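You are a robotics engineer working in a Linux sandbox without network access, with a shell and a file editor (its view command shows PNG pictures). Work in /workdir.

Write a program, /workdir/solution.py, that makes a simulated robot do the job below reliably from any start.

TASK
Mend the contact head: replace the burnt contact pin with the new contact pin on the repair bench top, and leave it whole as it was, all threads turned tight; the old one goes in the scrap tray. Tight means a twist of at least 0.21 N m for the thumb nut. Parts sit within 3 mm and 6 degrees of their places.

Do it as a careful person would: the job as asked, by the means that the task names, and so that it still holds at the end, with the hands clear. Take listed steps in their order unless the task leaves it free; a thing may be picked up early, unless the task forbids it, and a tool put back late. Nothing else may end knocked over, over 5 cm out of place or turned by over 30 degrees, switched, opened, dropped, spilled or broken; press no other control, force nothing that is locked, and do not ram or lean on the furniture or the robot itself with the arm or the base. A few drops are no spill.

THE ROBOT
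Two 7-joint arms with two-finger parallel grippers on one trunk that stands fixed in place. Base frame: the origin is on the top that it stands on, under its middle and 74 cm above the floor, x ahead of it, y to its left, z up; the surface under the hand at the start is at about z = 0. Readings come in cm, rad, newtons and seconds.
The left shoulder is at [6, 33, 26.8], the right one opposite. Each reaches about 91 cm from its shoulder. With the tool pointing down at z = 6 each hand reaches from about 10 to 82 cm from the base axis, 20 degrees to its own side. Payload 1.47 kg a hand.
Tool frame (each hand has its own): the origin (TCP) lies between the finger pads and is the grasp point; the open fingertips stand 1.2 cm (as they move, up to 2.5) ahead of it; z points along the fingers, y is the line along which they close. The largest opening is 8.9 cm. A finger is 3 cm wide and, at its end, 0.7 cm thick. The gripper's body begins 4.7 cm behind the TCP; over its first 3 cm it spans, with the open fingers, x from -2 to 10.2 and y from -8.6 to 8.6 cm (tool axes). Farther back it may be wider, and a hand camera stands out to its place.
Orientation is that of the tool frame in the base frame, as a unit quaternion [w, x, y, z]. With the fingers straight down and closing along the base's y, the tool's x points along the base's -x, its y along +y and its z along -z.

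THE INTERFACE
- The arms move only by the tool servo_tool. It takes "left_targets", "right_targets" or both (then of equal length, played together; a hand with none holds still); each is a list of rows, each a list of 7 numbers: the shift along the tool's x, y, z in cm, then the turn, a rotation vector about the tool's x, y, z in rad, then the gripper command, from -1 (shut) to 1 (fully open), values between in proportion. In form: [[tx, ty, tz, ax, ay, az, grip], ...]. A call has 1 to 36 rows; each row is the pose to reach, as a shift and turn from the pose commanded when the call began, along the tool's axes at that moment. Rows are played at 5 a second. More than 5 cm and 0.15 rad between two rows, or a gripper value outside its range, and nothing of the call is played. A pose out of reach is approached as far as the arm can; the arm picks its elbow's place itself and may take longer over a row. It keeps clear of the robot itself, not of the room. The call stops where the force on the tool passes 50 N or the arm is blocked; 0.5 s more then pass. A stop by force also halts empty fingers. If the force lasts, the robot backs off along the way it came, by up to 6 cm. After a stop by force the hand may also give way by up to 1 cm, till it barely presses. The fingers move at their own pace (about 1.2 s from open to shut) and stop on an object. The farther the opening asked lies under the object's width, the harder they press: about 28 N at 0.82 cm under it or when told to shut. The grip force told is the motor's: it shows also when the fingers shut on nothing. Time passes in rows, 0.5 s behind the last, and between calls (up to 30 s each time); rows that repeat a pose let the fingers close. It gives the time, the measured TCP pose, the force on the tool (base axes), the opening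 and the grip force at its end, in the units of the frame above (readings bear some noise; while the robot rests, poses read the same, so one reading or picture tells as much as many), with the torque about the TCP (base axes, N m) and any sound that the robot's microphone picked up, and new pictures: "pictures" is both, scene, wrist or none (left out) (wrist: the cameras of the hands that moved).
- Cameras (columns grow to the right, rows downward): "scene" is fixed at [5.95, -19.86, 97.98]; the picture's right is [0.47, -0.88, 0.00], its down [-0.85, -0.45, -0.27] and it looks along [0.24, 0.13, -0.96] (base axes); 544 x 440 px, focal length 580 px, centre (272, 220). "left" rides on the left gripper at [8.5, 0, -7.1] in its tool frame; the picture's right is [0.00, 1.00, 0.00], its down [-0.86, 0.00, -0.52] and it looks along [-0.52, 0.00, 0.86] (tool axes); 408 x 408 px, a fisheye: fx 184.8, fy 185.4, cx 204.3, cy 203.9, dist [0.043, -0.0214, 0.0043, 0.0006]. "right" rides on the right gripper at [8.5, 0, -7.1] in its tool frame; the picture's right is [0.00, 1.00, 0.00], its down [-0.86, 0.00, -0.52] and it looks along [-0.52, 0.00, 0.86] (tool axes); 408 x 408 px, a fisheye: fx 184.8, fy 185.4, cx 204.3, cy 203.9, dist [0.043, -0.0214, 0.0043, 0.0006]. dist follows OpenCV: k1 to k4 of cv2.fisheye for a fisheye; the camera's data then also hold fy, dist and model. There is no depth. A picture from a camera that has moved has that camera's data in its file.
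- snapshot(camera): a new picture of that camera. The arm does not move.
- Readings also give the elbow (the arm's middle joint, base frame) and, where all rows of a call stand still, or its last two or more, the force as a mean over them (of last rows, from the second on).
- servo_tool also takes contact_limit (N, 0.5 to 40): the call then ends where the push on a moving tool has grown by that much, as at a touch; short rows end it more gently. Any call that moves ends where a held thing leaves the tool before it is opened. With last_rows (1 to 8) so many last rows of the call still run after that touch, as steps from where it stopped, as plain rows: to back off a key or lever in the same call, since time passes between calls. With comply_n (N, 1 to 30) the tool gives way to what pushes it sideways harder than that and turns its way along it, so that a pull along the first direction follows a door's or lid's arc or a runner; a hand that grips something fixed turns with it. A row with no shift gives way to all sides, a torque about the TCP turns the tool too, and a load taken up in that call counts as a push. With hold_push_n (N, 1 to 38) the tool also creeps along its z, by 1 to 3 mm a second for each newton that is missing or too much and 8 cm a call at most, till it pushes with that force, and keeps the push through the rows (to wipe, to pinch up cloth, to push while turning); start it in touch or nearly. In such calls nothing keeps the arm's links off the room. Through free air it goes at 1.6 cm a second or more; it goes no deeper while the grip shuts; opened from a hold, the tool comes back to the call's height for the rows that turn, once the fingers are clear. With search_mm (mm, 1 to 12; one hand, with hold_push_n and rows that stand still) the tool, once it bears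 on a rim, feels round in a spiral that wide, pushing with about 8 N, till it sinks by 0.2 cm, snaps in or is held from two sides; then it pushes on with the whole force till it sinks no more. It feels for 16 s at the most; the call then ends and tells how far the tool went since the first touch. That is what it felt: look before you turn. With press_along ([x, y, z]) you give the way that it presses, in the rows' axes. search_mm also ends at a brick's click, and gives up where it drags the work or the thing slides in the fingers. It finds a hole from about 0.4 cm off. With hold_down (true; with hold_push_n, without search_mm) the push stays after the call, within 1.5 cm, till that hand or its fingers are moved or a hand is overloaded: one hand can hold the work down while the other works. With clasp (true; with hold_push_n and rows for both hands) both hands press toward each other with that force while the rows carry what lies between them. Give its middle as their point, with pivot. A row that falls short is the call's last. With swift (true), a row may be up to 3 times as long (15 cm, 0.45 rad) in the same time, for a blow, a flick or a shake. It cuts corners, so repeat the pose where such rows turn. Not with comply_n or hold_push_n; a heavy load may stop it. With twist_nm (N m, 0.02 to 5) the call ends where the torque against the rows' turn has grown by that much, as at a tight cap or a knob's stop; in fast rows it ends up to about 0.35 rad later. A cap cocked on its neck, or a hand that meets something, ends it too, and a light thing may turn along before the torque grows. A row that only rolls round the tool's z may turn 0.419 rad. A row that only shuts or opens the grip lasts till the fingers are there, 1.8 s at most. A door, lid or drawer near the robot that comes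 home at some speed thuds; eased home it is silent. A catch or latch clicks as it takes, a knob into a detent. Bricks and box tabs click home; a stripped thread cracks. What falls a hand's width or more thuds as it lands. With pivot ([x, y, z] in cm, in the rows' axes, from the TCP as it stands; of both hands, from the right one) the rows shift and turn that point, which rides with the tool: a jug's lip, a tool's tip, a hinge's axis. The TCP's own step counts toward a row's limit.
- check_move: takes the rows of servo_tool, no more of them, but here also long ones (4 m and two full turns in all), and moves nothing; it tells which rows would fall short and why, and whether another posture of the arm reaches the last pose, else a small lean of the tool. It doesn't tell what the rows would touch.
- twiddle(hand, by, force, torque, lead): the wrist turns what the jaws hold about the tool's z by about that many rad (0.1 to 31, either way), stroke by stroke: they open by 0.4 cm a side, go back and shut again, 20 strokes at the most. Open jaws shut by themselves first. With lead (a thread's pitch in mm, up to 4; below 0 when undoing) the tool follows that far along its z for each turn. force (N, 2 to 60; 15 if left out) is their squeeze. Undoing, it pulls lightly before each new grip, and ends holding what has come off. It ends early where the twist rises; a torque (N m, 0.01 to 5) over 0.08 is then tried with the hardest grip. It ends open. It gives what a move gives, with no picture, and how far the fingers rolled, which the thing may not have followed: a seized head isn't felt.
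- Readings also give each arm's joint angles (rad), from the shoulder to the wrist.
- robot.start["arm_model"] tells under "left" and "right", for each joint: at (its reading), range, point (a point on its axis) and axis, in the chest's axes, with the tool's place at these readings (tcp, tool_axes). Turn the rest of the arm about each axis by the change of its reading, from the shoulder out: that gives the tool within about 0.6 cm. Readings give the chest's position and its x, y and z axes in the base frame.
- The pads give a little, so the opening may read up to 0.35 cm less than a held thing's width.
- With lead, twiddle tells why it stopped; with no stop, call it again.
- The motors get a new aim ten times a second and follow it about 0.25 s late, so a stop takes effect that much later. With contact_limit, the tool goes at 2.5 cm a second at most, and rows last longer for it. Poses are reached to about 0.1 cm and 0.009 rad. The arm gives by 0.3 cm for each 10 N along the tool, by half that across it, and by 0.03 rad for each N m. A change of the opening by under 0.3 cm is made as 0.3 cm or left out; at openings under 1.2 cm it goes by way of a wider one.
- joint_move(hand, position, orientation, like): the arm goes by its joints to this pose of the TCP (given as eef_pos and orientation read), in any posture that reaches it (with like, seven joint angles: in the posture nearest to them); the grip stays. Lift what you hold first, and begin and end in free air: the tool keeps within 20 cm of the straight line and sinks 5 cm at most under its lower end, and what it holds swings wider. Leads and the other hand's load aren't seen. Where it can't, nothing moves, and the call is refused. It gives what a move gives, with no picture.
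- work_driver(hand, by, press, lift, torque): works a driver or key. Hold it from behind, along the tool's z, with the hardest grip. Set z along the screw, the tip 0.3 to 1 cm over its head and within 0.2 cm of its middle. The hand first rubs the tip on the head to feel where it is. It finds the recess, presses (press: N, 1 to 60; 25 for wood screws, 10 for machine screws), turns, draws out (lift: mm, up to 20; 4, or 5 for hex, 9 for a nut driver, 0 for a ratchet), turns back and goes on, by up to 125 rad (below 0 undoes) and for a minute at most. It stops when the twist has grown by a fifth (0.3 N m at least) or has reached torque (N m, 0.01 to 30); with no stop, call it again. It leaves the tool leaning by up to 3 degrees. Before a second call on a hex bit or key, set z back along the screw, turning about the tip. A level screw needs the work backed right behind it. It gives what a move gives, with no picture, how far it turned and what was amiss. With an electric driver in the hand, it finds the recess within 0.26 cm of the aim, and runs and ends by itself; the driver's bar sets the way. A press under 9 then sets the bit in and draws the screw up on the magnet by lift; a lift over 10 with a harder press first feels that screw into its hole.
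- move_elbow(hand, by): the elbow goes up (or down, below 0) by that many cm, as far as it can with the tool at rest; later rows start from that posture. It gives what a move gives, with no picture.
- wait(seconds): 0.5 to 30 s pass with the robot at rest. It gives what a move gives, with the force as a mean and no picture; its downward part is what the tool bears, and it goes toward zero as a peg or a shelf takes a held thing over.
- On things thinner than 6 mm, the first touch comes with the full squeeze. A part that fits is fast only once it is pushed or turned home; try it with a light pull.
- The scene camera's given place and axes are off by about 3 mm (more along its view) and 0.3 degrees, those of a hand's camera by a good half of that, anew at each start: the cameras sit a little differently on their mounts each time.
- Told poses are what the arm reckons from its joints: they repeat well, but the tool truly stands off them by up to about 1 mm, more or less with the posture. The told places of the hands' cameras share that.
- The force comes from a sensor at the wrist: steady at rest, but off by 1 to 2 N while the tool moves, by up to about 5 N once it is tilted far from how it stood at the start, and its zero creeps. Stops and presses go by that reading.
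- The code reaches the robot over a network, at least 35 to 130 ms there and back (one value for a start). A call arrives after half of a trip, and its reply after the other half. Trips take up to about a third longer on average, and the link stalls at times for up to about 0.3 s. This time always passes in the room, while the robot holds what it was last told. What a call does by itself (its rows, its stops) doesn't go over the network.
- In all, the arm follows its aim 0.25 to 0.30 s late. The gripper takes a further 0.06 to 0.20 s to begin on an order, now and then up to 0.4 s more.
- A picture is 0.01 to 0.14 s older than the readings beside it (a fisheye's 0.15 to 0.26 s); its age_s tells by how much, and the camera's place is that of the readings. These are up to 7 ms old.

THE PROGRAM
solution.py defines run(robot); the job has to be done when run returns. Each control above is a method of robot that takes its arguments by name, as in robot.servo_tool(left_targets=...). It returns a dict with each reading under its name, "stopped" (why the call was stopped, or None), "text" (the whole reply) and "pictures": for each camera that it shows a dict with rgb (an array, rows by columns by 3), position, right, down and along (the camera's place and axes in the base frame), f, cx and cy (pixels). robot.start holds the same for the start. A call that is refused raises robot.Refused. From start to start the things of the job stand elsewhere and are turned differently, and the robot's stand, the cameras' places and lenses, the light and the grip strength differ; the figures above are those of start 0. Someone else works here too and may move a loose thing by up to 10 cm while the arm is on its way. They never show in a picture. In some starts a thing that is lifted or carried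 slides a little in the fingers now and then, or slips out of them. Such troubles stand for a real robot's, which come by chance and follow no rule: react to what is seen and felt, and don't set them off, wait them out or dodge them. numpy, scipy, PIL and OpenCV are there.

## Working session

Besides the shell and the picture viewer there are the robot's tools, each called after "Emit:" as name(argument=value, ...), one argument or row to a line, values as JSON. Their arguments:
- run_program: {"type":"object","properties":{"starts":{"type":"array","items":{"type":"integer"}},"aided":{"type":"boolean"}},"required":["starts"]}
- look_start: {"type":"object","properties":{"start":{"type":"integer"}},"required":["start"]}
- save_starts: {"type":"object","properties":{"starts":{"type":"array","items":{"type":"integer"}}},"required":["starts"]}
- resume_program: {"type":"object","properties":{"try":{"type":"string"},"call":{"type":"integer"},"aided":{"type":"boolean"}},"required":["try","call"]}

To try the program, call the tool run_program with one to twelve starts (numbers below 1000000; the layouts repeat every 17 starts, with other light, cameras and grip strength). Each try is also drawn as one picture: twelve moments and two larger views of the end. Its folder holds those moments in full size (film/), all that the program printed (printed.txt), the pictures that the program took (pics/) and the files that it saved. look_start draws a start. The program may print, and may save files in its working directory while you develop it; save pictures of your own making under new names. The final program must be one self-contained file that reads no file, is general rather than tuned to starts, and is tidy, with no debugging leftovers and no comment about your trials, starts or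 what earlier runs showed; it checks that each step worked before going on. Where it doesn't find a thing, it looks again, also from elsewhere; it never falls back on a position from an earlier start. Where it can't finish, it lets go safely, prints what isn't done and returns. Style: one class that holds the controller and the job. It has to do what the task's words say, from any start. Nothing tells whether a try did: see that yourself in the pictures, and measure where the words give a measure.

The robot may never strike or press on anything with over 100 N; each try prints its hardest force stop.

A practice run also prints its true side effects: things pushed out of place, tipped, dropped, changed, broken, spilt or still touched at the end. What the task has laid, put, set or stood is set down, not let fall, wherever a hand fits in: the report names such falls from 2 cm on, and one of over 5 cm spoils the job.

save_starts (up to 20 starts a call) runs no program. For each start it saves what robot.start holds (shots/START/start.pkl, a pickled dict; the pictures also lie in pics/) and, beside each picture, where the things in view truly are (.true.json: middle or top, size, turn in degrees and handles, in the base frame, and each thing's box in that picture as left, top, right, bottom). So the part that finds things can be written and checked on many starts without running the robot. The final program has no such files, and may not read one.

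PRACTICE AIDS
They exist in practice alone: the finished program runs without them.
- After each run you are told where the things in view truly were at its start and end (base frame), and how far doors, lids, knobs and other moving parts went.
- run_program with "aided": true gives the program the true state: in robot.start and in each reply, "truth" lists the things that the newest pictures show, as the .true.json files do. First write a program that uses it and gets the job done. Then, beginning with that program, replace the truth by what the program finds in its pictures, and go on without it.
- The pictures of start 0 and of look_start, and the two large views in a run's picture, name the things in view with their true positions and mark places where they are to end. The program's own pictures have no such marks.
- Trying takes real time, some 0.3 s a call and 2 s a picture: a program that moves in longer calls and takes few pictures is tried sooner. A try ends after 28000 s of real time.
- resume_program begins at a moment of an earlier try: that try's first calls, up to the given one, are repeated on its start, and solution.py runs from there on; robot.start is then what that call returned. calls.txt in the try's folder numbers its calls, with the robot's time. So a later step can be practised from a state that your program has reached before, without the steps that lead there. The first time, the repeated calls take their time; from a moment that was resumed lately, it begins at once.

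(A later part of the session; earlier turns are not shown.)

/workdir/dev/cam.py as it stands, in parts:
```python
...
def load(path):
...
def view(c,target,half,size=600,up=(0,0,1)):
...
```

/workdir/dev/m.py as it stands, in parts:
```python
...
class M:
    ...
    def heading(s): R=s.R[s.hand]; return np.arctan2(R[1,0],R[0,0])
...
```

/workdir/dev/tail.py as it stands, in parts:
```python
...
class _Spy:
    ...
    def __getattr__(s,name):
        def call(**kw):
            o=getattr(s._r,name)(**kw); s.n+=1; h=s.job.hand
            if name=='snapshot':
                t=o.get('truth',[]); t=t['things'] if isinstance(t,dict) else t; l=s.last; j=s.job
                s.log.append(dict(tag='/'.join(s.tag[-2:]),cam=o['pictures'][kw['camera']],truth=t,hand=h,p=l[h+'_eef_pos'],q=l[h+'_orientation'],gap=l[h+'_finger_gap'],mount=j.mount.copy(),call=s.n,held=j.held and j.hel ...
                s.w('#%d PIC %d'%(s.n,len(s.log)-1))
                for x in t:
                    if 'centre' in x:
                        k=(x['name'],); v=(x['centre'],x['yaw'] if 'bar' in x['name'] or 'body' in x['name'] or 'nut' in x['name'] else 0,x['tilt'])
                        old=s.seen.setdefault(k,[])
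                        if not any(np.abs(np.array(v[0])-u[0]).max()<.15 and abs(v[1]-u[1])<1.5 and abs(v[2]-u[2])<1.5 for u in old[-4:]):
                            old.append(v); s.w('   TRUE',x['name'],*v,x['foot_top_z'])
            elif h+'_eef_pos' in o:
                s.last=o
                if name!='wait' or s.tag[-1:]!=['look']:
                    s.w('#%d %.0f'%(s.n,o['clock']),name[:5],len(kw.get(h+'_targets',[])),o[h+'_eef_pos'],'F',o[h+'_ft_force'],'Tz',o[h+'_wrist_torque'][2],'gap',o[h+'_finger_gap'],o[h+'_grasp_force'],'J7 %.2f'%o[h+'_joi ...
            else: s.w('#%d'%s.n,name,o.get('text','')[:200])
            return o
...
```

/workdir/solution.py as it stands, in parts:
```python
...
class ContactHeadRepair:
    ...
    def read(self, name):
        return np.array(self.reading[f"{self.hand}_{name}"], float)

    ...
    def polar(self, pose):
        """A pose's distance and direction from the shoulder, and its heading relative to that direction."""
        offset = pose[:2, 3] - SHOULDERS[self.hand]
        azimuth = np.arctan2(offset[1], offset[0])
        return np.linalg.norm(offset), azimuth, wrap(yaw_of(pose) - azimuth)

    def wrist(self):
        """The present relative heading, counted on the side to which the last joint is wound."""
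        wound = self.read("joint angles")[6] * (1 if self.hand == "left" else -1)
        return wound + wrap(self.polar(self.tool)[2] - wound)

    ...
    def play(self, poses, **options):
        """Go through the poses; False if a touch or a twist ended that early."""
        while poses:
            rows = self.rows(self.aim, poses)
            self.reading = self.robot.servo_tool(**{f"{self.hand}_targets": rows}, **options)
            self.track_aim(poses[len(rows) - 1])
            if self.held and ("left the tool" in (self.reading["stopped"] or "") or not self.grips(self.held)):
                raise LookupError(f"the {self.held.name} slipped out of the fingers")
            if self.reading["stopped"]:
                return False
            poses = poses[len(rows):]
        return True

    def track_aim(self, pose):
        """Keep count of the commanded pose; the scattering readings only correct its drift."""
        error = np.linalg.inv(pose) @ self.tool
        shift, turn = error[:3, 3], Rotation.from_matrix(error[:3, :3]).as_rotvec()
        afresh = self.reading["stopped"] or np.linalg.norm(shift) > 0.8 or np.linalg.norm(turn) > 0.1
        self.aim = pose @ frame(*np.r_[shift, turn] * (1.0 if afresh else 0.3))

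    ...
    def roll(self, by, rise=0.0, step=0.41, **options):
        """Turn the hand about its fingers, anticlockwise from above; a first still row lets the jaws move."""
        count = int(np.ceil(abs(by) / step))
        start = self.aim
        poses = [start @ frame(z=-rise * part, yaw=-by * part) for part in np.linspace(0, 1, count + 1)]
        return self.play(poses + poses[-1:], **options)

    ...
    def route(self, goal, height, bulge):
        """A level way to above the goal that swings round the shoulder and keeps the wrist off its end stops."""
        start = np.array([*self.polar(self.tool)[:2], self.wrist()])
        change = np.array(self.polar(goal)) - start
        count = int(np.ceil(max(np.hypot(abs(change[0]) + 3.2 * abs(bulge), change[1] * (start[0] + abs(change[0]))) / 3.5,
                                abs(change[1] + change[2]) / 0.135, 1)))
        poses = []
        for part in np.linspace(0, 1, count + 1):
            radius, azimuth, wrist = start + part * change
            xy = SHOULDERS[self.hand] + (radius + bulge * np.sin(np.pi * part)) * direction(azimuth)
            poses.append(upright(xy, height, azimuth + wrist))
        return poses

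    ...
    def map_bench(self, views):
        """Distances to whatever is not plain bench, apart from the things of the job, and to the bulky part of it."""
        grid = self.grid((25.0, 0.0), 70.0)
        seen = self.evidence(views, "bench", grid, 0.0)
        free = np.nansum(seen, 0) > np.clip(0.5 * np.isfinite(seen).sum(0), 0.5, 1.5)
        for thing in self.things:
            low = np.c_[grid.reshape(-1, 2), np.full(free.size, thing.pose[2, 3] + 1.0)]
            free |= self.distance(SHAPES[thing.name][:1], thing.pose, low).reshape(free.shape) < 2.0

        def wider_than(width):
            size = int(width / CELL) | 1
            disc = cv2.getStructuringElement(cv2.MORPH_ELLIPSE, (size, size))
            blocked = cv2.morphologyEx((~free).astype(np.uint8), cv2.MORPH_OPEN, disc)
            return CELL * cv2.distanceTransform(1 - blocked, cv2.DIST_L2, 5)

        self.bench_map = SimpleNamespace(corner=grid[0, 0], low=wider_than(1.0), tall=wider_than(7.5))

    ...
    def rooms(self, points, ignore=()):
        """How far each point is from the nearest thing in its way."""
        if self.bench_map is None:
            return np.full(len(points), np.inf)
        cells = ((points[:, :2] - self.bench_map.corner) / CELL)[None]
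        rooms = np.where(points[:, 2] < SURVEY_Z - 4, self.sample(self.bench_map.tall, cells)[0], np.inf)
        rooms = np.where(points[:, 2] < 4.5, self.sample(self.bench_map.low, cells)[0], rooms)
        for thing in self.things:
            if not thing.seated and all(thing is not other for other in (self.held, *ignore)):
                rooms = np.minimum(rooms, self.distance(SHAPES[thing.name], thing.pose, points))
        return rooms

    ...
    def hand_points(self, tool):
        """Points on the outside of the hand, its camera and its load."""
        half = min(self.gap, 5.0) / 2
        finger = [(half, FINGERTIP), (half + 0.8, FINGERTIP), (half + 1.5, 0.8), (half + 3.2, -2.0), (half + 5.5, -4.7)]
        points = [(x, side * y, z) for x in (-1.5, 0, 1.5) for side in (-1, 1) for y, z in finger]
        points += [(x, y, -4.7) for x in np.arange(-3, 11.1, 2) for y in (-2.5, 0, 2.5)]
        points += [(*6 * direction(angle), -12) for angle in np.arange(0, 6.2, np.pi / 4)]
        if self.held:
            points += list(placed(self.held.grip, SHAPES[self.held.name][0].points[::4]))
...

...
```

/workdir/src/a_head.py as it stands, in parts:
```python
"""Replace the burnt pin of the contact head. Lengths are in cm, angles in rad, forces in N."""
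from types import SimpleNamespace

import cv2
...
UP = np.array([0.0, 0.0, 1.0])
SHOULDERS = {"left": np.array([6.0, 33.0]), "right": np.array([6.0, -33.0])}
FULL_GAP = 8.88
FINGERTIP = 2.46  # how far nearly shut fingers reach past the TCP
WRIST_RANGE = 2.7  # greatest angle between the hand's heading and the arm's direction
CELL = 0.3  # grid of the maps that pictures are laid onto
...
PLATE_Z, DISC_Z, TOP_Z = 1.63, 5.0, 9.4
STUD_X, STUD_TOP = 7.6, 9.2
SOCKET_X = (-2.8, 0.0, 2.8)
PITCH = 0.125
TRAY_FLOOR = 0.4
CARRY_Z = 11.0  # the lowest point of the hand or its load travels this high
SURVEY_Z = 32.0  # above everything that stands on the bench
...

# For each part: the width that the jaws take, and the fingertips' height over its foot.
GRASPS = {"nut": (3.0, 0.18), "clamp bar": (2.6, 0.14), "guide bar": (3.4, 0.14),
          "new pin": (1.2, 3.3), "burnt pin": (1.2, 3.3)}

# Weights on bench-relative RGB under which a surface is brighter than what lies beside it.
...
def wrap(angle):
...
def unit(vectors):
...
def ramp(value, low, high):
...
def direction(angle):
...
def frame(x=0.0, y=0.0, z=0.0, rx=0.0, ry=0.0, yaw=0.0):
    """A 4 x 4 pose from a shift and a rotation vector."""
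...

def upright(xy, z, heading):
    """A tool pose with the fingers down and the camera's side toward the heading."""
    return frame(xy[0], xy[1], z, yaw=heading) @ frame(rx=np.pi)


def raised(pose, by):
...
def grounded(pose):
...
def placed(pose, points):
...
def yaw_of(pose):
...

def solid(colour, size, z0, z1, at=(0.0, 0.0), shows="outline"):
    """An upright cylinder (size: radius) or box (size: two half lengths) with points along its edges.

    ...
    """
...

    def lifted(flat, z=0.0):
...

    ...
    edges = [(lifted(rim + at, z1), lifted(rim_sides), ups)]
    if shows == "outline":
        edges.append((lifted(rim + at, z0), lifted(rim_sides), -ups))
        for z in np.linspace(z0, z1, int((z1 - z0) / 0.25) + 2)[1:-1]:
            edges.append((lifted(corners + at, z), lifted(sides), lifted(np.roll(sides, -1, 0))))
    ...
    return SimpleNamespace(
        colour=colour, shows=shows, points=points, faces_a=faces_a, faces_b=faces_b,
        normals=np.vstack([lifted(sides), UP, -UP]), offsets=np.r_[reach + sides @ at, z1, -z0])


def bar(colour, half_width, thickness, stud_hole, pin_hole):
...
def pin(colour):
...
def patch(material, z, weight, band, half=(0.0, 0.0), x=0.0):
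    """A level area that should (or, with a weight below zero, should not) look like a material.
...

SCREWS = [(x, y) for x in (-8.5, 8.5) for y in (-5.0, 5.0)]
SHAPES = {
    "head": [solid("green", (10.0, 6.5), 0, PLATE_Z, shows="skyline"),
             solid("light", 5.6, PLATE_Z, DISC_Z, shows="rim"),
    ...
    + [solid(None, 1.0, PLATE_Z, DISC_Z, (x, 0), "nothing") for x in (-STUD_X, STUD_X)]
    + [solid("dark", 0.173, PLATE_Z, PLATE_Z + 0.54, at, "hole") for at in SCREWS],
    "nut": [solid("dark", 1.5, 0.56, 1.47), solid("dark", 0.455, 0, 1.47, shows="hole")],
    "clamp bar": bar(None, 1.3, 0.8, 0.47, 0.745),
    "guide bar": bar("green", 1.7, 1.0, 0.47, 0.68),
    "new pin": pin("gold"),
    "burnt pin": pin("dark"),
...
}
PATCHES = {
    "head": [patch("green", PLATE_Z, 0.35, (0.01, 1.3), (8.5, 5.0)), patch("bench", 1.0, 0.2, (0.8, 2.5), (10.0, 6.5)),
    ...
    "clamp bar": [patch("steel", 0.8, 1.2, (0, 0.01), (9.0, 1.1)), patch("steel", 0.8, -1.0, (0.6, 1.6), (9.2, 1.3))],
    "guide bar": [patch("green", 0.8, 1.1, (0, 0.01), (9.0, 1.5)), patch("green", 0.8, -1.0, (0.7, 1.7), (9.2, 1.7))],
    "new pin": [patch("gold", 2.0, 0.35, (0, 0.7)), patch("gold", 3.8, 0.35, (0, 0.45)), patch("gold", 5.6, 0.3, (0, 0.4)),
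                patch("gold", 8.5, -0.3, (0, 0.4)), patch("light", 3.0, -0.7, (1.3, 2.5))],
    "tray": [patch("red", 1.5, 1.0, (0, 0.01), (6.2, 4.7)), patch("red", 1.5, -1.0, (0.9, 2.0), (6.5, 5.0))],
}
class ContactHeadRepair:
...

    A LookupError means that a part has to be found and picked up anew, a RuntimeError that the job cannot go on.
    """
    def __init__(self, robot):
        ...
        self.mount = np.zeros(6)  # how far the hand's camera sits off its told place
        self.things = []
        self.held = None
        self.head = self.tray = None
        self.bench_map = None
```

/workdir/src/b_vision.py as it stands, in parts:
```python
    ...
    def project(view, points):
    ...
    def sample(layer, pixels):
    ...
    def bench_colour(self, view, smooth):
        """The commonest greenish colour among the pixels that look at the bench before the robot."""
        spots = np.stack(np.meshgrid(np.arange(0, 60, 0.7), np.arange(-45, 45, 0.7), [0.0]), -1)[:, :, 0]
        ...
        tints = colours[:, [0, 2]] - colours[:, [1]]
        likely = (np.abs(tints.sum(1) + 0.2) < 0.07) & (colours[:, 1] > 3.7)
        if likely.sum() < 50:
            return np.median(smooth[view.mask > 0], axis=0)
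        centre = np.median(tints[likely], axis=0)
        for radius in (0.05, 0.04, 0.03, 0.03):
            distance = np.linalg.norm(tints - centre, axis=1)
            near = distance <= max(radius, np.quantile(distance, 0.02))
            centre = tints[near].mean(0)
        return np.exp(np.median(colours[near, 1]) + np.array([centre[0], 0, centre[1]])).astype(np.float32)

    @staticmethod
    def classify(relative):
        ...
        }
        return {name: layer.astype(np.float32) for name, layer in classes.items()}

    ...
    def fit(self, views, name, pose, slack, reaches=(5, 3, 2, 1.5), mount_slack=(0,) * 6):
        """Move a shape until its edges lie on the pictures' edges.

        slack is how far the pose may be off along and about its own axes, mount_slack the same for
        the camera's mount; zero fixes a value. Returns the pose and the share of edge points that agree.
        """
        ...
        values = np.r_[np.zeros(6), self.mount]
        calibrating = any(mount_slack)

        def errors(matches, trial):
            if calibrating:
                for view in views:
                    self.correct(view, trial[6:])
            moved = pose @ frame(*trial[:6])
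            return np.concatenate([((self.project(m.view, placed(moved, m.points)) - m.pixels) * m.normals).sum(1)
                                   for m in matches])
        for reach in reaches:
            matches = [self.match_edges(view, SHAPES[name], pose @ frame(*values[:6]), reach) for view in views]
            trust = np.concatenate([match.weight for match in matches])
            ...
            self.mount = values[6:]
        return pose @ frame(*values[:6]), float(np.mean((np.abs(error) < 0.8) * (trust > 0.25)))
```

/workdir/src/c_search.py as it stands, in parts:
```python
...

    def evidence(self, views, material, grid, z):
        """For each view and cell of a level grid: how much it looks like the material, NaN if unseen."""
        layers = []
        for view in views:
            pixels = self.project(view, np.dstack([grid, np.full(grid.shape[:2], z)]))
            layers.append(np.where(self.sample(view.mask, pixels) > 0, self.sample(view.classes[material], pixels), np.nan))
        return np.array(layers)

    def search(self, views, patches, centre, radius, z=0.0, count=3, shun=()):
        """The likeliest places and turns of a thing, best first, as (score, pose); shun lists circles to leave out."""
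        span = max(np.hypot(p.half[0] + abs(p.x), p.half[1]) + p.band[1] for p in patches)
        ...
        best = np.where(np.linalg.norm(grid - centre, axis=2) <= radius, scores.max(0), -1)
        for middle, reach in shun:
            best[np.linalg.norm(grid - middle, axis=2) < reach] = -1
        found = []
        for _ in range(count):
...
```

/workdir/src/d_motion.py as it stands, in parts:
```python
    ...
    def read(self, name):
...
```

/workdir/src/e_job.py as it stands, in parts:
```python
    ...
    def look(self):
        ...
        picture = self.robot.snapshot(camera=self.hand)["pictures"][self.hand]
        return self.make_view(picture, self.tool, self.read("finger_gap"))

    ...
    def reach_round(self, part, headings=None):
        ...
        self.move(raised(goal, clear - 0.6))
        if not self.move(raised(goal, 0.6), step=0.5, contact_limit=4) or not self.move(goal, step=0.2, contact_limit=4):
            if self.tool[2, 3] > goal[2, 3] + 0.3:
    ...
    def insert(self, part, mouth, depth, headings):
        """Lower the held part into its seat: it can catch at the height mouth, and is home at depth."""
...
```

```bash
cd /workdir && cp -r src dev/src_019 && python3 - <<'E'
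import re
p='src/a_head.py'; s=open(p).read()
def rep(a,b):
    global s
    assert s.count(a)==1,(s.count(a),a); s=s.replace(a,b)
rep('from types import SimpleNamespace\n','import heapq\nfrom itertools import product\nfrom types import SimpleNamespace\n')
rep('''WRIST_RANGE = 2.7 ''','''PAD = 1.5  # half the width of a finger
LEAN_RANGE = (-0.6, 1.16)  # how far the camera's side of the hand can be lowered and raised close to the bench
WRIST_RANGE = 2.7 ''')
rep('''PITCH = 0.125
''','''PITCH, THREAD_TURNS = 0.125, 6.0
''')
rep('''# For each part: the width that the jaws take, and the fingertips' height over its foot.
GRASPS = {"nut": (3.0, 0.18), "clamp bar": (2.6, 0.14), "guide bar": (3.4, 0.14),
          "new pin": (1.2, 3.3), "burnt pin": (1.2, 3.3)}
''','''# The jaws take a part by its width, at a level over its foot, and reach down by the depth from there.
# It shows as the material, and can come to rest at one of the tilts.
PARTS = {name: SimpleNamespace(width=width, level=level, depth=depth, material=material, tilts=tilts)
         for name, width, level, depth, material, tilts in (
             ("nut", 3.0, 0.74, 0.72, "dark", (0.0, np.pi / 2, np.pi)),
             ("clamp bar", 2.6, 0.4, 0.4, "steel", (0.0,)),
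             ("guide bar", 3.4, 0.5, 0.5, "lime", (0.0,)),
             ("new pin", 1.2, 4.5, 1.35, "gold", (0.0, 1.645)),
             ("burnt pin", 1.2, 4.5, 1.35, "burnt", (0.0, 1.645)))}
''')
rep('''def upright(xy, z, heading):
    """A tool pose with the fingers down and the camera's side toward the heading."""
    return frame(xy[0], xy[1], z, yaw=heading) @ frame(rx=np.pi)
''','''def hand_pose(xy, z, heading, lean=0.0):
    """A tool pose with the fingers down and the camera's side toward the heading, raised by the lean."""
    return frame(xy[0], xy[1], z, yaw=heading) @ frame(ry=-lean) @ frame(rx=np.pi)
''')
rep('''def solid(colour''','''def lean_of(pose):
    return np.arcsin(np.clip(pose[2, 0], -1, 1))


def apart(pose, other):
    """The distance and the angle between two poses."""
    step = np.linalg.inv(pose) @ other
    return np.linalg.norm(step[:3, 3]), np.arccos(np.clip((np.trace(step) - 2) / 2, -1, 1))


def solid(colour''')
rep('''        colour=colour, shows=shows, points=points,''','''        colour=colour, shows=shows, middle=np.array([*at, (z0 + z1) / 2]), points=points,''')
rep('''SHAPES = {
    "head"''','''# Things as the cameras see them.
SHAPES = {
    "head"''')
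rep('''SCREWS = [(x, y) for x in (-8.5, 8.5) for y in (-5.0, 5.0)]
''','')
rep('''"hole") for at in SCREWS],
    "nut": [solid("dark", 1.5, 0.56, 1.47), solid("dark", 0.455, 0, 1.47, shows="hole")],''','''"hole") for at in product((-8.5, 8.5), (-5.0, 5.0))],
    "nut": [solid("dark", 1.5, 0.56, 1.47), solid("dark", 0.9, 0, 0.56), solid("dark", 0.455, 0, 1.47, shows="hole")],''')
rep('''bar("green", 1.7, 1.0, 0.47, 0.68)''','''bar("green", 1.7, 1.0, 0.44, 0.65)''')
rep('''    "new pin": pin("gold"),''','''    "sound pin": pin("gold"),
    "new pin": pin("gold"),''')
rep('''PATCHES = {''','''# Things as they stand in the way, and points on their outsides.
BODIES = {name: [body for body in shape if body.shows != "hole"] for name, shape in SHAPES.items()}
BODIES["head"] = SHAPES["head"][:2] + [solid(None, radius, PLATE_Z, top, (x, 0)) for x in (-STUD_X, STUD_X)
                                       for radius, top in ((1.0, 5.6), (0.4, STUD_TOP))]
BODIES["tray"] = [solid(None, (6.5, 5.0), 0, TRAY_FLOOR)] + [
    solid(None, size, 0, 2.5, side * np.array(at)) for side in (-1, 1)
    for size, at in (((0.25, 5.0), (6.25, 0)), ((6.5, 0.25), (0, 4.75)))]
OUTLINES = {name: np.vstack([body.points[::3] for body in BODIES[name]]) for name in PARTS}
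# Things as they are searched for.
PATCHES = {''')
rep('''    "guide bar": [patch("green", 0.8, 1.1, (0, 0.01), (9.0, 1.5)), patch("green", 0.8, -1.0, (0.7, 1.7), (9.2, 1.7))],
    "new pin": [patch("gold", 2.0, 0.35, (0, 0.7)), patch("gold", 3.8, 0.35, (0, 0.45)), patch("gold", 5.6, 0.3, (0, 0.4)),
                patch("gold", 8.5, -0.3, (0, 0.4)), patch("light", 3.0, -0.7, (1.3, 2.5))],
''','''    "guide bar": [patch("lime", 0.8, 1.3, (0, 0.01), (9.0, 1.5)), patch("lime", 0.8, -1.2, (0.7, 1.7), (9.2, 1.7))],
    "new pin": [patch("gold", 2.0, 0.35, (0, 0.7)), patch("gold", 3.8, 0.35, (0, 0.45)), patch("gold", 5.6, 0.3, (0, 0.4)),
                patch("gold", 8.5, -0.3, (0, 0.4)), patch("light", 3.0, -0.7, (1.3, 2.5))],
    "burnt pin": [patch("gold", 2.0, 0.5, (0, 0.7)), patch("dark", 4.8, 0.5, (0, 0.45))],
''')
rep('''    A LookupError means that a part has to be found and picked up anew, a RuntimeError that the job cannot go on.''',
'''    An InterruptedError means that a step has to be begun again, a RuntimeError that the job cannot go on.''')
rep('''        self.things = []
        self.held = None
''','''        self.tints = {}  # the bench's tint as each camera has seen it from high up
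        self.things = []
        self.held = None
        self.mishaps = []  # tool poses that turned out to be no good
''')
open(p,'w').write(s)

p='src/b_vision.py'; s=open(p).read()
rep('''        """The commonest greenish colour among the pixels that look at the bench before the robot."""''',
'''        """The bench's colour in a view; its tint is the commonest greenish one in views from high up."""''')
rep('''        likely = (np.abs(tints.sum(1) + 0.2) < 0.07) & (colours[:, 1] > 3.7)
        if likely.sum() < 50:
            return np.median(smooth[view.mask > 0], axis=0)
        centre = np.median(tints[likely], axis=0)
        for radius in (0.05, 0.04, 0.03, 0.03):
            distance = np.linalg.norm(tints - centre, axis=1)
            near = distance <= max(radius, np.quantile(distance, 0.02))
            centre = tints[near].mean(0)
        return np.exp(np.median(colours[near, 1]) + np.array([centre[0], 0, centre[1]])).astype(np.float32)
''','''        known = self.tints.setdefault("scene" if view.tool is None else self.hand, [])

        def near(tint, radius):
            distance = np.linalg.norm(tints - tint, axis=1)
            return distance <= max(radius, np.quantile(distance, 0.02))

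        if view.position[2] > SURVEY_Z or not known:
            likely = (np.abs(tints.sum(1) + 0.2) < 0.07) & (colours[:, 1] > 3.7)
            tint = np.median(tints[likely] if likely.sum() > 50 else tints, axis=0)
            for radius in (0.05, 0.04, 0.03, 0.03):
                tint = tints[near(tint, radius)].mean(0)
            known.append(tint)
        tint = np.median(known, axis=0)
        return np.exp(np.median(colours[near(tint, 0.03), 1]) + np.insert(tint, 1, 0)).astype(np.float32)
''')
rep('''        return {name: layer.astype''','''        classes["lime"] = classes["green"] * (0.45 + 0.55 * ramp(light - blue, 0.08, 0.25))
        classes["burnt"] = np.maximum(classes["gold"], classes["dark"])
        return {name: layer.astype''')
rep('''        slack is how far the pose may be off along and about its own axes, mount_slack the same for
        the camera's mount;''','''        slack is how far the pose may be off along and about level axes turned like it, mount_slack the
        same for the camera's mount;''')
rep('''        calibrating = any(mount_slack)

''','''        calibrating = any(mount_slack)
        level = frame(*pose[:3, 3], yaw=yaw_of(pose))
        tilt = np.linalg.inv(level) @ pose

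        def posed(trial):
            return level @ frame(*trial[:6]) @ tilt

''')
rep('''            moved = pose @ frame(*trial[:6])
''','''            moved = posed(trial)
''')
rep('''SHAPES[name], pose @ frame(*values[:6]), reach)''','''SHAPES[name], posed(values), reach)''')
rep('''        return pose @ frame(*values[:6]), float''','''        return posed(values), float''')
# holes: both rims
rep('''    if shows == "outline":
        edges.append((lifted(rim + at, z0), lifted(rim_sides), -ups))
''','''    if shows in ("outline", "hole"):
        edges.append((lifted(rim + at, z0), lifted(rim_sides), -ups))
    if shows == "outline":
''') if False else None
open(p,'w').write(s)
E
grep -n "upright" src/*.py | wc -l; grep -n "F \[" runs/019_start1/trace.txt | sed -n '128,150p' | cut -c1-150
```

```text
14
222:  #166 302 servo 19 [27.6, -46.51, 2.58] F [-0.3, 0.0, 0.1] Tz 0.01 gap 3.4 25.5 J7 -0.36  row 16 (right hand): changed by as much as was asked
223:  #167 304 servo 3 [27.58, -46.47, 2.57] F [-0.6, -0.3, 0.1] Tz 0.0 gap 4.71 0.0 J7 -0.35 
224:  #168 304 servo 2 [27.52, -46.45, 6.61] F [0.1, -0.3, -0.5] Tz 0.0 gap 4.71 0.0 J7 -0.34 
227:    #169 309 servo 21 [27.96, -19.98, 13.51] F [-0.2, -0.1, 0.1] Tz 0.0 gap 2.72 0.1 J7 -1.69 
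228:    #170 310 servo 1 [28.01, -19.95, 13.15] F [0.2, -0.2, 0.0] Tz 0.0 gap 2.72 0.0 J7 -1.68 
232:    #173 312 servo 1 [28.09, -20.04, 12.51] F [-0.3, -0.4, 0.0] Tz 0.02 gap 2.72 0.1 J7 -1.68 
233:    #174 314 servo 6 [28.06, -20.05, 9.52] F [-0.1, -0.2, 0.5] Tz 0.0 gap 2.72 0.1 J7 -1.68 
234:    #175 315 servo 3 [28.04, -19.96, 8.98] F [-0.4, 0.0, 0.0] Tz 0.0 gap 2.72 0.1 J7 -1.68 
235:  #176 317 servo 3 [28.09, -20.01, 9.01] F [-0.6, 0.3, -0.1] Tz 0.01 gap 1.2 23.2 J7 -1.69 
237:    #177 322 servo 23 [28.08, -19.98, 15.85] F [-0.2, 0.1, -0.9] Tz -0.01 gap 1.2 22.8 J7 -1.69 
238:    #178 323 servo 1 [28.05, -20.01, 16.79] F [-0.1, 0.1, -0.7] Tz -0.01 gap 1.2 22.3 J7 -1.69 
244:  #181 326 servo 11 [18.99, 4.56, 16.81] F [0.2, 0.2, -0.3] Tz -0.01 gap 1.2 23.3 J7 -1.91 
245:  #182 327 servo 1 [18.98, 4.55, 16.78] F [0.1, 0.0, -0.5] Tz 0.0 gap 1.2 22.7 J7 -1.91 
250:  #185 330 servo 3 [19.07, 4.72, 11.17] F [-0.2, 0.0, -0.6] Tz 0.0 gap 1.2 22.9 J7 -1.90 
257:  #188 332 servo 2 [19.08, 4.7, 8.16] F [-0.3, -0.4, -0.7] Tz 0.0 gap 1.2 22.7 J7 -1.90 
258:  #189 336 servo 19 [19.07, 4.73, 6.21] F [-0.2, 0.4, 0.3] Tz 0.0 gap 1.2 23.1 J7 -1.89  row 15 (right hand): changed by as much as was asked
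259:  #190 337 servo 3 [19.07, 4.73, 6.21] F [-0.3, 0.0, 0.1] Tz 0.0 gap 2.49 0.1 J7 -1.89 
260:  #191 338 servo 3 [19.08, 4.66, 12.22] F [-0.1, 0.1, -0.5] Tz -0.01 gap 2.49 0.1 J7 -1.91 
263:    #192 346 servo 36 [41.16, -10.96, 31.94] F [0.0, -0.3, 0.1] Tz -0.01 gap 2.79 0.0 J7 1.43 
264:    #193 348 servo 9 [44.87, -17.45, 31.94] F [-0.2, 0.0, -0.1] Tz 0.0 gap 2.79 0.1 J7 2.33 
265:    #194 351 servo 8 [44.89, -17.43, 13.64] F [0.1, -0.1, -0.1] Tz 0.0 gap 2.79 0.1 J7 2.34 
270:    #197 353 servo 2 [45.14, -17.39, 9.7] F [0.3, -0.3, -0.1] Tz -0.02 gap 2.79 0.1 J7 2.34 
274:    #200 355 servo 1 [45.18, -17.34, 9.11] F [0.0, -0.2, -0.2] Tz 0.0 gap 2.79 0.0 J7 2.34 
```

```bash
cd /workdir && python3 - <<'E'
p='src/c_search.py'; s=open(p).read()
def rep(a,b):
    global s
    assert s.count(a)==1,(s.count(a),a); s=s.replace(a,b)
rep('''    def evidence(self, views, material, grid, z):
        """For each view and cell of a level grid: how much it looks like the material, NaN if unseen."""
        layers = []
        for view in views:
            pixels = self.project(view, np.dstack([grid, np.full(grid.shape[:2], z)]))
            layers.append(np.where(self.sample(view.mask, pixels) > 0, self.sample(view.classes[material], pixels), np.nan))
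        return np.array(layers)
''','''    def evidence(self, views, material, points):
        """For a table of points: how much each looks like the material, and in how many views it is seen."""
        looks, seen = np.zeros((2, *points.shape[:2]), np.float32)
        for view in views:
            pixels = self.project(view, points)
            shown = self.sample(view.mask, pixels) > 0
            looks += shown * self.sample(view.classes[material], pixels)
            seen += shown
        return looks / np.maximum(seen, 1), seen

    def blanked(self, view, outlines):
        """The view without the things that the sets of points outline."""
        mask = view.mask.copy()
        for points in outlines:
            hull = cv2.convexHull(self.project(view, points).round().astype(np.int32))
            cv2.polylines(cv2.fillConvexPoly(mask, hull, 0), [hull], True, 0, 3)
        return SimpleNamespace(**{**vars(view), "mask": mask})
''')
rep('''        layers = []
        for area in patches:
            seen = self.evidence(views, area.material, grid, z + area.z)
            layers.append((np.nansum(seen, 0) / np.maximum(np.isfinite(seen).sum(0), 1)).astype(np.float32))
''','''        layers = [self.evidence(views, area.material, np.insert(grid, 2, z + area.z, 2))[0] for area in patches]
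''')
rep('''        for middle, reach in shun:
            best[np.linalg.norm(grid - middle, axis=2) < reach] = -1
''','''        if self.bench_map:
            best[self.on_map(self.bench_map.tall, grid) < -1.5] = -1
''')
rep('''z=0.0, count=3, shun=()):
        """The likeliest places and turns of a thing, best first, as (score, pose); shun lists circles to leave out."""''',
'''z=0.0, count=3):
        """The likeliest places and turns of a thing, best first, as (score, pose)."""''')
s+='''    def without_others(self, views, thing, head_top=False):
        """The views without the parts that look like the thing, and if asked without the top of the head."""
        kinds = {"nut": ("nut", "burnt"), "new pin": ("pin",), "burnt pin": ("nut", "pin")}.get(thing.name, ())
        outlines = [placed(other.pose, OUTLINES[other.name]) for other in self.things
                    if other is not thing and any(kind in other.name for kind in kinds)]
        if head_top:
            outlines.append(placed(self.head.pose, SHAPES["head"][2].points[::3]).repeat(2, 0))
            outlines[-1][::2, 2] = DISC_Z
        return [self.blanked(view, outlines) for view in views]

    def slack(self, name):
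        """How far a thing at rest may be off a rough pose; its height is known once the camera is measured."""
        return 1, 1, 0.04 if self.mount.any() else 0.3, 0, 0, 0.1

    def find(self, views, thing, centre, radius):
        """The pose of a thing that stands upright on the bench within the radius, or None."""
        views = self.without_others(views, thing, head_top=thing.name in PARTS)
        best, best_merit = None, 0.0
        for score, guess in self.search(views, PATCHES[thing.name], np.asarray(centre), radius):
            if score > 0.5:
                pose, support = self.fit(views, thing.name, guess, self.slack(thing.name))
                if support > {"tray": 0.3, "new pin": 0.35}.get(thing.name, 0.55) and score + support > best_merit:
                    best, best_merit = pose, score + support
        return best

    def relief(self, part):
        """A map, in steps of 1 mm from the bench map's corner, of how high the other things stand."""
        solids = [placed(thing.pose, body.points) for thing in self.things if thing is not part for body in BODIES[thing.name]]
        heights = np.zeros((1400, 1400), np.float32)
        for points in sorted(solids, key=lambda points: points[:, 2].max()):
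            cells = ((points[:, :2] - self.bench_map.corner) * 10).round().astype(np.int32)
            cv2.fillConvexPoly(heights, cv2.convexHull(cells), points[:, 2].max())
        return heights

    def likeness(self, views, name, poses):
        """For each of a stack of poses: how much the pictures look like the part inside its outline and not round it."""
        rims = [(body.middle, body.points[::4], body.faces_a[::4]) for body in BODIES[name]]
        inside = np.vstack([points - 0.25 * sides + 0.5 * (middle - points) * UP for middle, points, sides in rims])
        around = np.vstack([points + 0.55 * sides + 0.5 * (middle - points) * UP for middle, points, sides in rims])
        around = around[self.distance(name, np.eye(4), around) > 0.35]
        points = np.vstack([inside, around]) @ poses[:, :3, :3].transpose(0, 2, 1) + poses[:, None, :3, 3]
        looks = self.evidence(views, PARTS[name].material, points)[0]
        return looks[:, :len(inside)].mean(1) - looks[:, len(inside):].mean(1)

    def settle(self, views, name, relief, guess, tilt, play):
        """Let a part rest near a guess in many ways, narrowing them down to the one that suits the pictures best.

        It is tilted by about tilt, give or take the play. Returns the pose, and the same turned end for end.
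        """
        middle = np.array([0, 0, OUTLINES[name][:, 2].max() / 2])

        def at_rest(trials):
            poses = np.tile(np.eye(4), (len(trials), 1, 1))
            turns = poses[:, :3, :3] = Rotation.from_euler("ZYX", trials[:, 2:]).as_matrix()
            poses[:, :2, 3] = trials[:, :2] - (turns @ middle)[:, :2]
            points = OUTLINES[name] @ turns.transpose(0, 2, 1) + poses[:, None, :3, 3]
            poses[:, 2, 3] = (self.sample(relief, (points[..., :2] - self.bench_map.corner) * 10) - points[..., 2]).max(1)
            return poses

        bar = "bar" in name
        spread = np.array([1.0, 1.0, 0.12 if bar else 3.0, play, play * 0.6 * bar])
        random = np.random.default_rng(0)
        trials = [*guess[:2, 3], yaw_of(guess), tilt, 0] + spread * random.normal(size=(300, 5))
        for shrink in np.geomspace(0.4, 0.04, 7):
            best = trials[np.argsort(-self.likeness(views, name, at_rest(trials)))[:10]]
            trials = np.vstack([best, best.repeat(9, 0) + shrink * np.minimum(spread, 1) * random.normal(size=(90, 5))])
        return at_rest(best[:1] + [[0, 0, turn, 0, 0] for turn in ((0,) if bar or not np.sin(tilt) > 0.1 else (0, np.pi))])

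    def locate(self, views, part, radius):
        """The pose of a part that may lie any way up on the bench or on other things, or None."""
        name, kind = part.name, PARTS[part.name]
        views, relief = self.without_others(views, part), self.relief(part)
        blob = [patch(kind.material, 0.8, 1.0, (0, kind.width / 2.2)), patch(kind.material, 0.8, -1.0, (2.1, 2.8))]
        guesses = []
        for score, guess in sorted((found for z in (0.0, PLATE_Z, DISC_Z, 7.4) for found in self.search(
                views, PATCHES[name] if "bar" in name else blob, part.pose[:2, 3], radius, z)), key=lambda found: -found[0]):
            if score > 0.15 and len(guesses) < 5 and all(apart(grounded(guess), grounded(other))[0] > 1.5 for other in guesses):
                guesses.append(guess)
        ways = [(tilt, 0.0) for tilt in kind.tilts] + [(0.0, 0.25) if "bar" in name else (np.pi / 2, 0.6)]
        options = [(pose, play > 0) for guess in guesses for tilt, play in ways
                   for pose in self.settle(views, name, relief, guess, tilt, play)]
        options += [(raised(self.head.pose @ part.seat, rise), rise > 0) for rise in (0.0, 0.75, 1.8, 2.8)]
        scores = self.likeness(views, name, np.array([pose for pose, _ in options]))
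        best, best_merit = None, 0.75
        for index in np.argsort(-scores)[:10]:
            pose, loose = options[index]
            slack = (0.5, 0.5, 0.3, 0.1, 0.1, 0.15) if loose else (0.5, 0.5, 0.04, 0, 0, 0.15)
            pose, support = self.fit(views, name, pose, slack, (3, 2, 1.5, 1.5))
            merit = support + min(self.likeness(views, name, pose[None])[0], scores[index]) - 0.08 * loose
            merit -= 0.3 * (self.on_map(self.bench_map.low, pose[None, None, :2, 3])[0, 0] < -0.5)
            if merit > best_merit:
                best, best_merit = pose, merit
        return best

'''
open(p,'w').write(s)

p='src/a_head.py'; s=open(p).read()
rep('''OUTLINES = {name: np.vstack([body.points[::3] for body in BODIES[name]]) for name in PARTS}''',
'''OUTLINES = {name: np.vstack([body.points[::3] for body in bodies]) for name, bodies in BODIES.items()}''')
open(p,'w').write(s)
E
cat > src/d_motion.py <<'E'
    # ------------------------------------------------------------------ moving the arm

    def read(self, name):
        return np.array(self.reading[f"{self.hand}_{name}"], float)

    @property
    def tool(self):
        pose = np.eye(4)
        pose[:3, :3] = Rotation.from_quat(np.roll(self.read("orientation"), -1)).as_matrix()
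        pose[:3, 3] = self.read("eef_pos")
        return pose

    def polar(self, pose):
        """A pose's distance and direction from the shoulder, and its heading relative to that direction."""
        offset = pose[:2, 3] - SHOULDERS[self.hand]
        azimuth = np.arctan2(offset[1], offset[0])
        return np.linalg.norm(offset), azimuth, wrap(yaw_of(pose) - azimuth)

    def wrist(self):
        """The present relative heading, counted on the side to which the last joint is wound."""
        wound = self.read("joint angles")[6] * (1 if self.hand == "left" else -1)
        return wound + wrap(self.polar(self.tool)[2] - wound)

    def rows(self, poses):
        """The first poses as rows: as many as one call takes."""
        rows, last = [], np.zeros(3)
        for pose in poses[:36]:
            step = np.linalg.inv(self.aim) @ pose
            turn = Rotation.from_matrix(step[:3, :3]).as_rotvec()
            last = min(turn, turn - 2 * np.pi * unit(turn), key=lambda option: np.linalg.norm(option - last))
            if np.linalg.norm(last) > 6:
                break
            rows.append([*step[:3, 3].tolist(), *last.tolist(), float(np.clip(2 * self.gap / FULL_GAP - 1, -1, 1))])
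        return rows

    def reaches(self, poses):
        rows = self.rows(poses[::-1][::len(poses) // 37 + 1][::-1])
        return "every row is in reach" in self.robot.check_move(**{f"{self.hand}_targets": rows})["text"]

    def play(self, poses, **options):
        """Go through the poses; False if a touch or a twist ended that early."""
        while poses:
            rows = self.rows(poses)
            for count in range(1, len(rows)):
                if np.linalg.norm(np.subtract(rows[count][3:6], rows[count - 1][3:6])) > 0.415:
                    rows = rows[:count]
                    break
            self.reading = self.robot.servo_tool(**{f"{self.hand}_targets": rows}, **options)
            self.track_aim(poses[len(rows) - 1])
            part = self.held
            if part and ("left the tool" in (self.reading["stopped"] or "") or not self.grips(part)):
                part.pose, part.lost, self.held = self.tool @ part.grip, True, None
                raise InterruptedError(f"the {part.name} slipped out of the fingers")
            if self.reading["stopped"]:
                return False
            if apart(self.aim, poses[len(rows) - 1])[0] > 0.8 or apart(self.aim, poses[len(rows) - 1])[1] > 0.1:
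                return False
            poses = poses[len(rows):]
        return True

    def track_aim(self, pose):
        """Keep count of the commanded pose; the scattering readings only correct its drift."""
        error = np.linalg.inv(pose) @ self.tool
        shift, turn = error[:3, 3], Rotation.from_matrix(error[:3, :3]).as_rotvec()
        afresh = self.reading["stopped"] or np.linalg.norm(shift) > 0.8 or np.linalg.norm(turn) > 0.1
        self.aim = pose @ frame(*np.r_[shift, turn] * (1.0 if afresh else 0.3))

    @staticmethod
    def line(start, goal, step=3.5):
        turn = Rotation.from_matrix(start[:3, :3].T @ goal[:3, :3]).as_rotvec()
        shift = goal[:3, 3] - start[:3, 3]
        count = int(max(1, np.ceil(np.linalg.norm(shift) / step), np.ceil(np.linalg.norm(turn) / 0.13)))
        return [frame(*shift * part) @ start @ frame(0, 0, 0, *turn * part) for part in np.linspace(0, 1, count + 1)[1:]]

    def move(self, goal, step=2.5, hold=0, **options):
        return self.play(self.line(self.aim, goal, step) + [goal] * hold, **options)

    def lift(self, by, **options):
        return self.move(raised(self.aim, by), **options)

    def rise_clear(self):
        self.lift(max(0.5, CARRY_Z - self.lowest(self.aim)))

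    def roll(self, by, rise=0.0, step=0.41, **options):
        """Turn the hand about its fingers, anticlockwise from above; a first still row lets the jaws move."""
        count = int(max(1, np.ceil(abs(by) / step)))
        start = self.aim
        poses = [start @ frame(z=-rise * part, yaw=-by * part) for part in np.linspace(0, 1, count + 1)]
        return self.play(poses + poses[-1:], **options)

    def set_gap(self, gap):
        self.gap = gap
        self.play([self.aim] * 3)

    def grips(self, part):
        return abs(self.read("finger_gap") - PARTS[part.name].width) < 0.45

    def route(self, goal, height, bulge):
        """A level way to above the goal that swings round the shoulder and keeps the wrist off its end stops."""
        start = np.array([*self.polar(self.aim)[:2], self.wrist(), lean_of(self.aim)])
        start[2] += wrap(self.polar(self.aim)[2] - start[2])
        change = np.array([*self.polar(goal), lean_of(goal)]) - start
        length = np.hypot(abs(change[0]) + 3.2 * abs(bulge), change[1] * (start[0] + abs(change[0]) + max(bulge, 0)))
        count = int(np.ceil(max(length / 3.5, np.hypot(change[1] + change[2], change[3]) / 0.135, 1)))
        poses = []
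        for part in np.linspace(0, 1, count + 1):
            radius, azimuth, wrist, lean = start + part * change
            xy = SHOULDERS[self.hand] + (radius + bulge * np.sin(np.pi * part)) * direction(azimuth)
            poses.append(hand_pose(xy, height, azimuth + wrist, lean))
        return poses

    def way_to(self, goal):
        """The roomiest way to above the goal from which the arm can come down to it, and its least room; or None."""
        below = max(pose[2, 3] - self.lowest(pose) for pose in (self.aim, goal))
        height = max(CARRY_Z + below, goal[2, 3], 0 if self.bench_map else min(self.aim[2, 3], SURVEY_Z))
        ways = []
        for bulge in (0, -4, 4, -9, 9, -15):
            route = self.route(goal, height, bulge)
            rooms = self.rooms(np.vstack([self.hand_points(pose) for pose in route])).reshape(len(route), -1).min(1)
            ways.append((np.sum(np.maximum(1.2 - rooms, 0) ** 2) + 0.02 * abs(bulge), bulge, route, rooms.min()))
        for _, _, route, room in sorted(ways):
            way = self.line(self.aim, route[0]) + route[1:]
            if self.reaches(way + self.line(way[-1], goal)):
                return way, room
        return None

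    def travel(self, goal):
        """Rise, go over to the goal and come down to it, by feel wherever something might be in the way."""
        if np.linalg.norm(goal[:2, 3] - self.aim[:2, 3]) > 1.0 or apart(goal, self.aim)[1] > 0.2:
            way, room = self.way_to(goal) or (None, None)
            if not way or not self.play(way, **({"contact_limit": 7} if room < 0.4 else {})):
                self.mishaps.append(goal)
                raise InterruptedError("the way is blocked")
        down = self.lowest(goal) < min(CARRY_Z - 1.0, self.lowest(self.aim) - 0.5)
        if not self.move(goal, **({"step": 0.5, "contact_limit": 5} if down else {})):
            self.mishaps.append(goal)
            raise InterruptedError("something is in the way")

    # ------------------------------------------------------------------ room on the bench

    def map_bench(self, views):
        """Distances to whatever is not plain bench, apart from the things of the job, and to the bulky part of it."""
        grid = self.grid((25.0, 0.0), 69.0)
        looks, seen = self.evidence(views, "bench", np.insert(grid, 2, 0.0, 2))
        free = looks * seen > np.clip(0.5 * seen, 0.5, 1.5)
        for thing in self.things:
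            if not thing.seated:
                cells = ((placed(thing.pose, OUTLINES[thing.name])[:, :2] - grid[0, 0]) / CELL).round().astype(np.int32)
                area = cv2.fillConvexPoly(np.zeros(free.shape, np.uint8), cv2.convexHull(cells), 1)
                free |= cv2.dilate(area, np.ones((13, 13))) > 0

        def wider_than(width):
            size = int(width / CELL) | 1
            disc = cv2.getStructuringElement(cv2.MORPH_ELLIPSE, (size, size))
            blocked = cv2.morphologyEx((~free).astype(np.uint8), cv2.MORPH_OPEN, disc)
            return CELL * (cv2.distanceTransform(1 - blocked, cv2.DIST_L2, 5) - cv2.distanceTransform(blocked, cv2.DIST_L2, 5))

        self.bench_map = SimpleNamespace(corner=grid[0, 0], low=wider_than(1.0), tall=wider_than(7.5))

    def on_map(self, layer, table):
        return self.sample(layer, (table - self.bench_map.corner) / CELL)

    @staticmethod
    def distance(name, pose, points):
        """About how far each point is from a thing; below zero inside it."""
        local = placed(np.linalg.inv(pose), points)
        return np.min([(local @ body.normals.T - body.offsets).max(1) for body in BODIES[name]], 0)

    def rooms(self, points, ignore=()):
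        """How far each point is from the nearest thing in its way."""
        if self.bench_map is None:
            return np.full(len(points), np.inf)
        low, tall = (self.on_map(layer, points[None, :, :2])[0] for layer in (self.bench_map.low, self.bench_map.tall))
        rooms = np.minimum(np.maximum(low, points[:, 2] - 3.5), np.maximum(tall, points[:, 2] - (SURVEY_Z - 4)))
        for thing in self.things:
            if all(thing is not other for other in (self.held, *ignore)):
                near = np.linalg.norm(points - thing.pose[:3, 3], axis=1) < 19
                rooms[near] = np.minimum(rooms[near], self.distance(thing.name, thing.pose, points[near]))
        return rooms

    def hand_points(self, tool, loaded=True):
        """Points on the outside of the hand, its camera and its load."""
        half = min(self.gap, 5.0) / 2
        finger = [(half, FINGERTIP), (half + 0.8, FINGERTIP), (half + 1.1, 1.6), (half + 1.5, 0.8),
                  (half + 2.3, -0.6), (half + 3.2, -2.0), (half + 4.3, -3.3), (half + 5.5, -4.7)]
        points = [(x, side * y, z) for x in np.linspace(-PAD, PAD, 4) for side in (-1, 1) for y, z in finger]
        points += [(x, y, -4.7) for x in np.linspace(-2.2, 10.4, 8) for y in (-2.5, 0, 2.5)]
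        points += [(*radius * direction(angle), z) for angle in np.arange(8) * np.pi / 4
                   for radius, z in ((5.0, -11), (5.0, -17), (7.0, -24))]
        if self.held and loaded:
            points += list(placed(self.held.grip, OUTLINES[self.held.name]))
        return placed(tool, points)

    def lowest(self, tool):
        return self.hand_points(tool)[:, 2].min()

    def awkwardness(self, pose, ignore):
        """What speaks against a tool pose: little room, a wound-up wrist, much turning, or bad luck there before."""
        radius, _, wrist = self.polar(pose)
        strain = max(0, abs(wrist) - (WRIST_RANGE if radius > 24 else 2.0))
        points = self.hand_points(pose, loaded=False)
        rooms = np.min([self.rooms(points + rise * UP, ignore) for rise in (0.6, 3.0, 6.0)], 0)
        crowding = 0.04 * np.sum(1 / (np.maximum(rooms, 0) + 0.1) ** 2) + 10 * max(0, -rooms.min())
        mishaps = sum(5 * np.exp(-np.sum((np.array(apart(pose, other)) / (4.0, 0.6)) ** 2)) for other in self.mishaps)
        return 30 * strain + crowding + mishaps + 0.1 * abs(wrist - self.wrist())

    def choose(self, options, what, ignore=()):
        """Of options with a tool pose and a cost, the best one that the arm can get to."""
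        queue = [(option.cost, index, False) for index, option in enumerate(options)]
        heapq.heapify(queue)
        barred = []
        while queue and len(barred) < 40:
            cost, index, judged = heapq.heappop(queue)
            pose = options[index].tool
            if not judged:
                heapq.heappush(queue, (cost + self.awkwardness(pose, ignore), index, True))
            elif not any(np.all(np.less(apart(pose, other), (3.0, 0.1))) for other in barred):
                if self.way_to(pose):
                    return options[index]
                barred.append(pose)
        raise RuntimeError(f"the arm cannot get to {what}")

E
```

```text
(no output)
```

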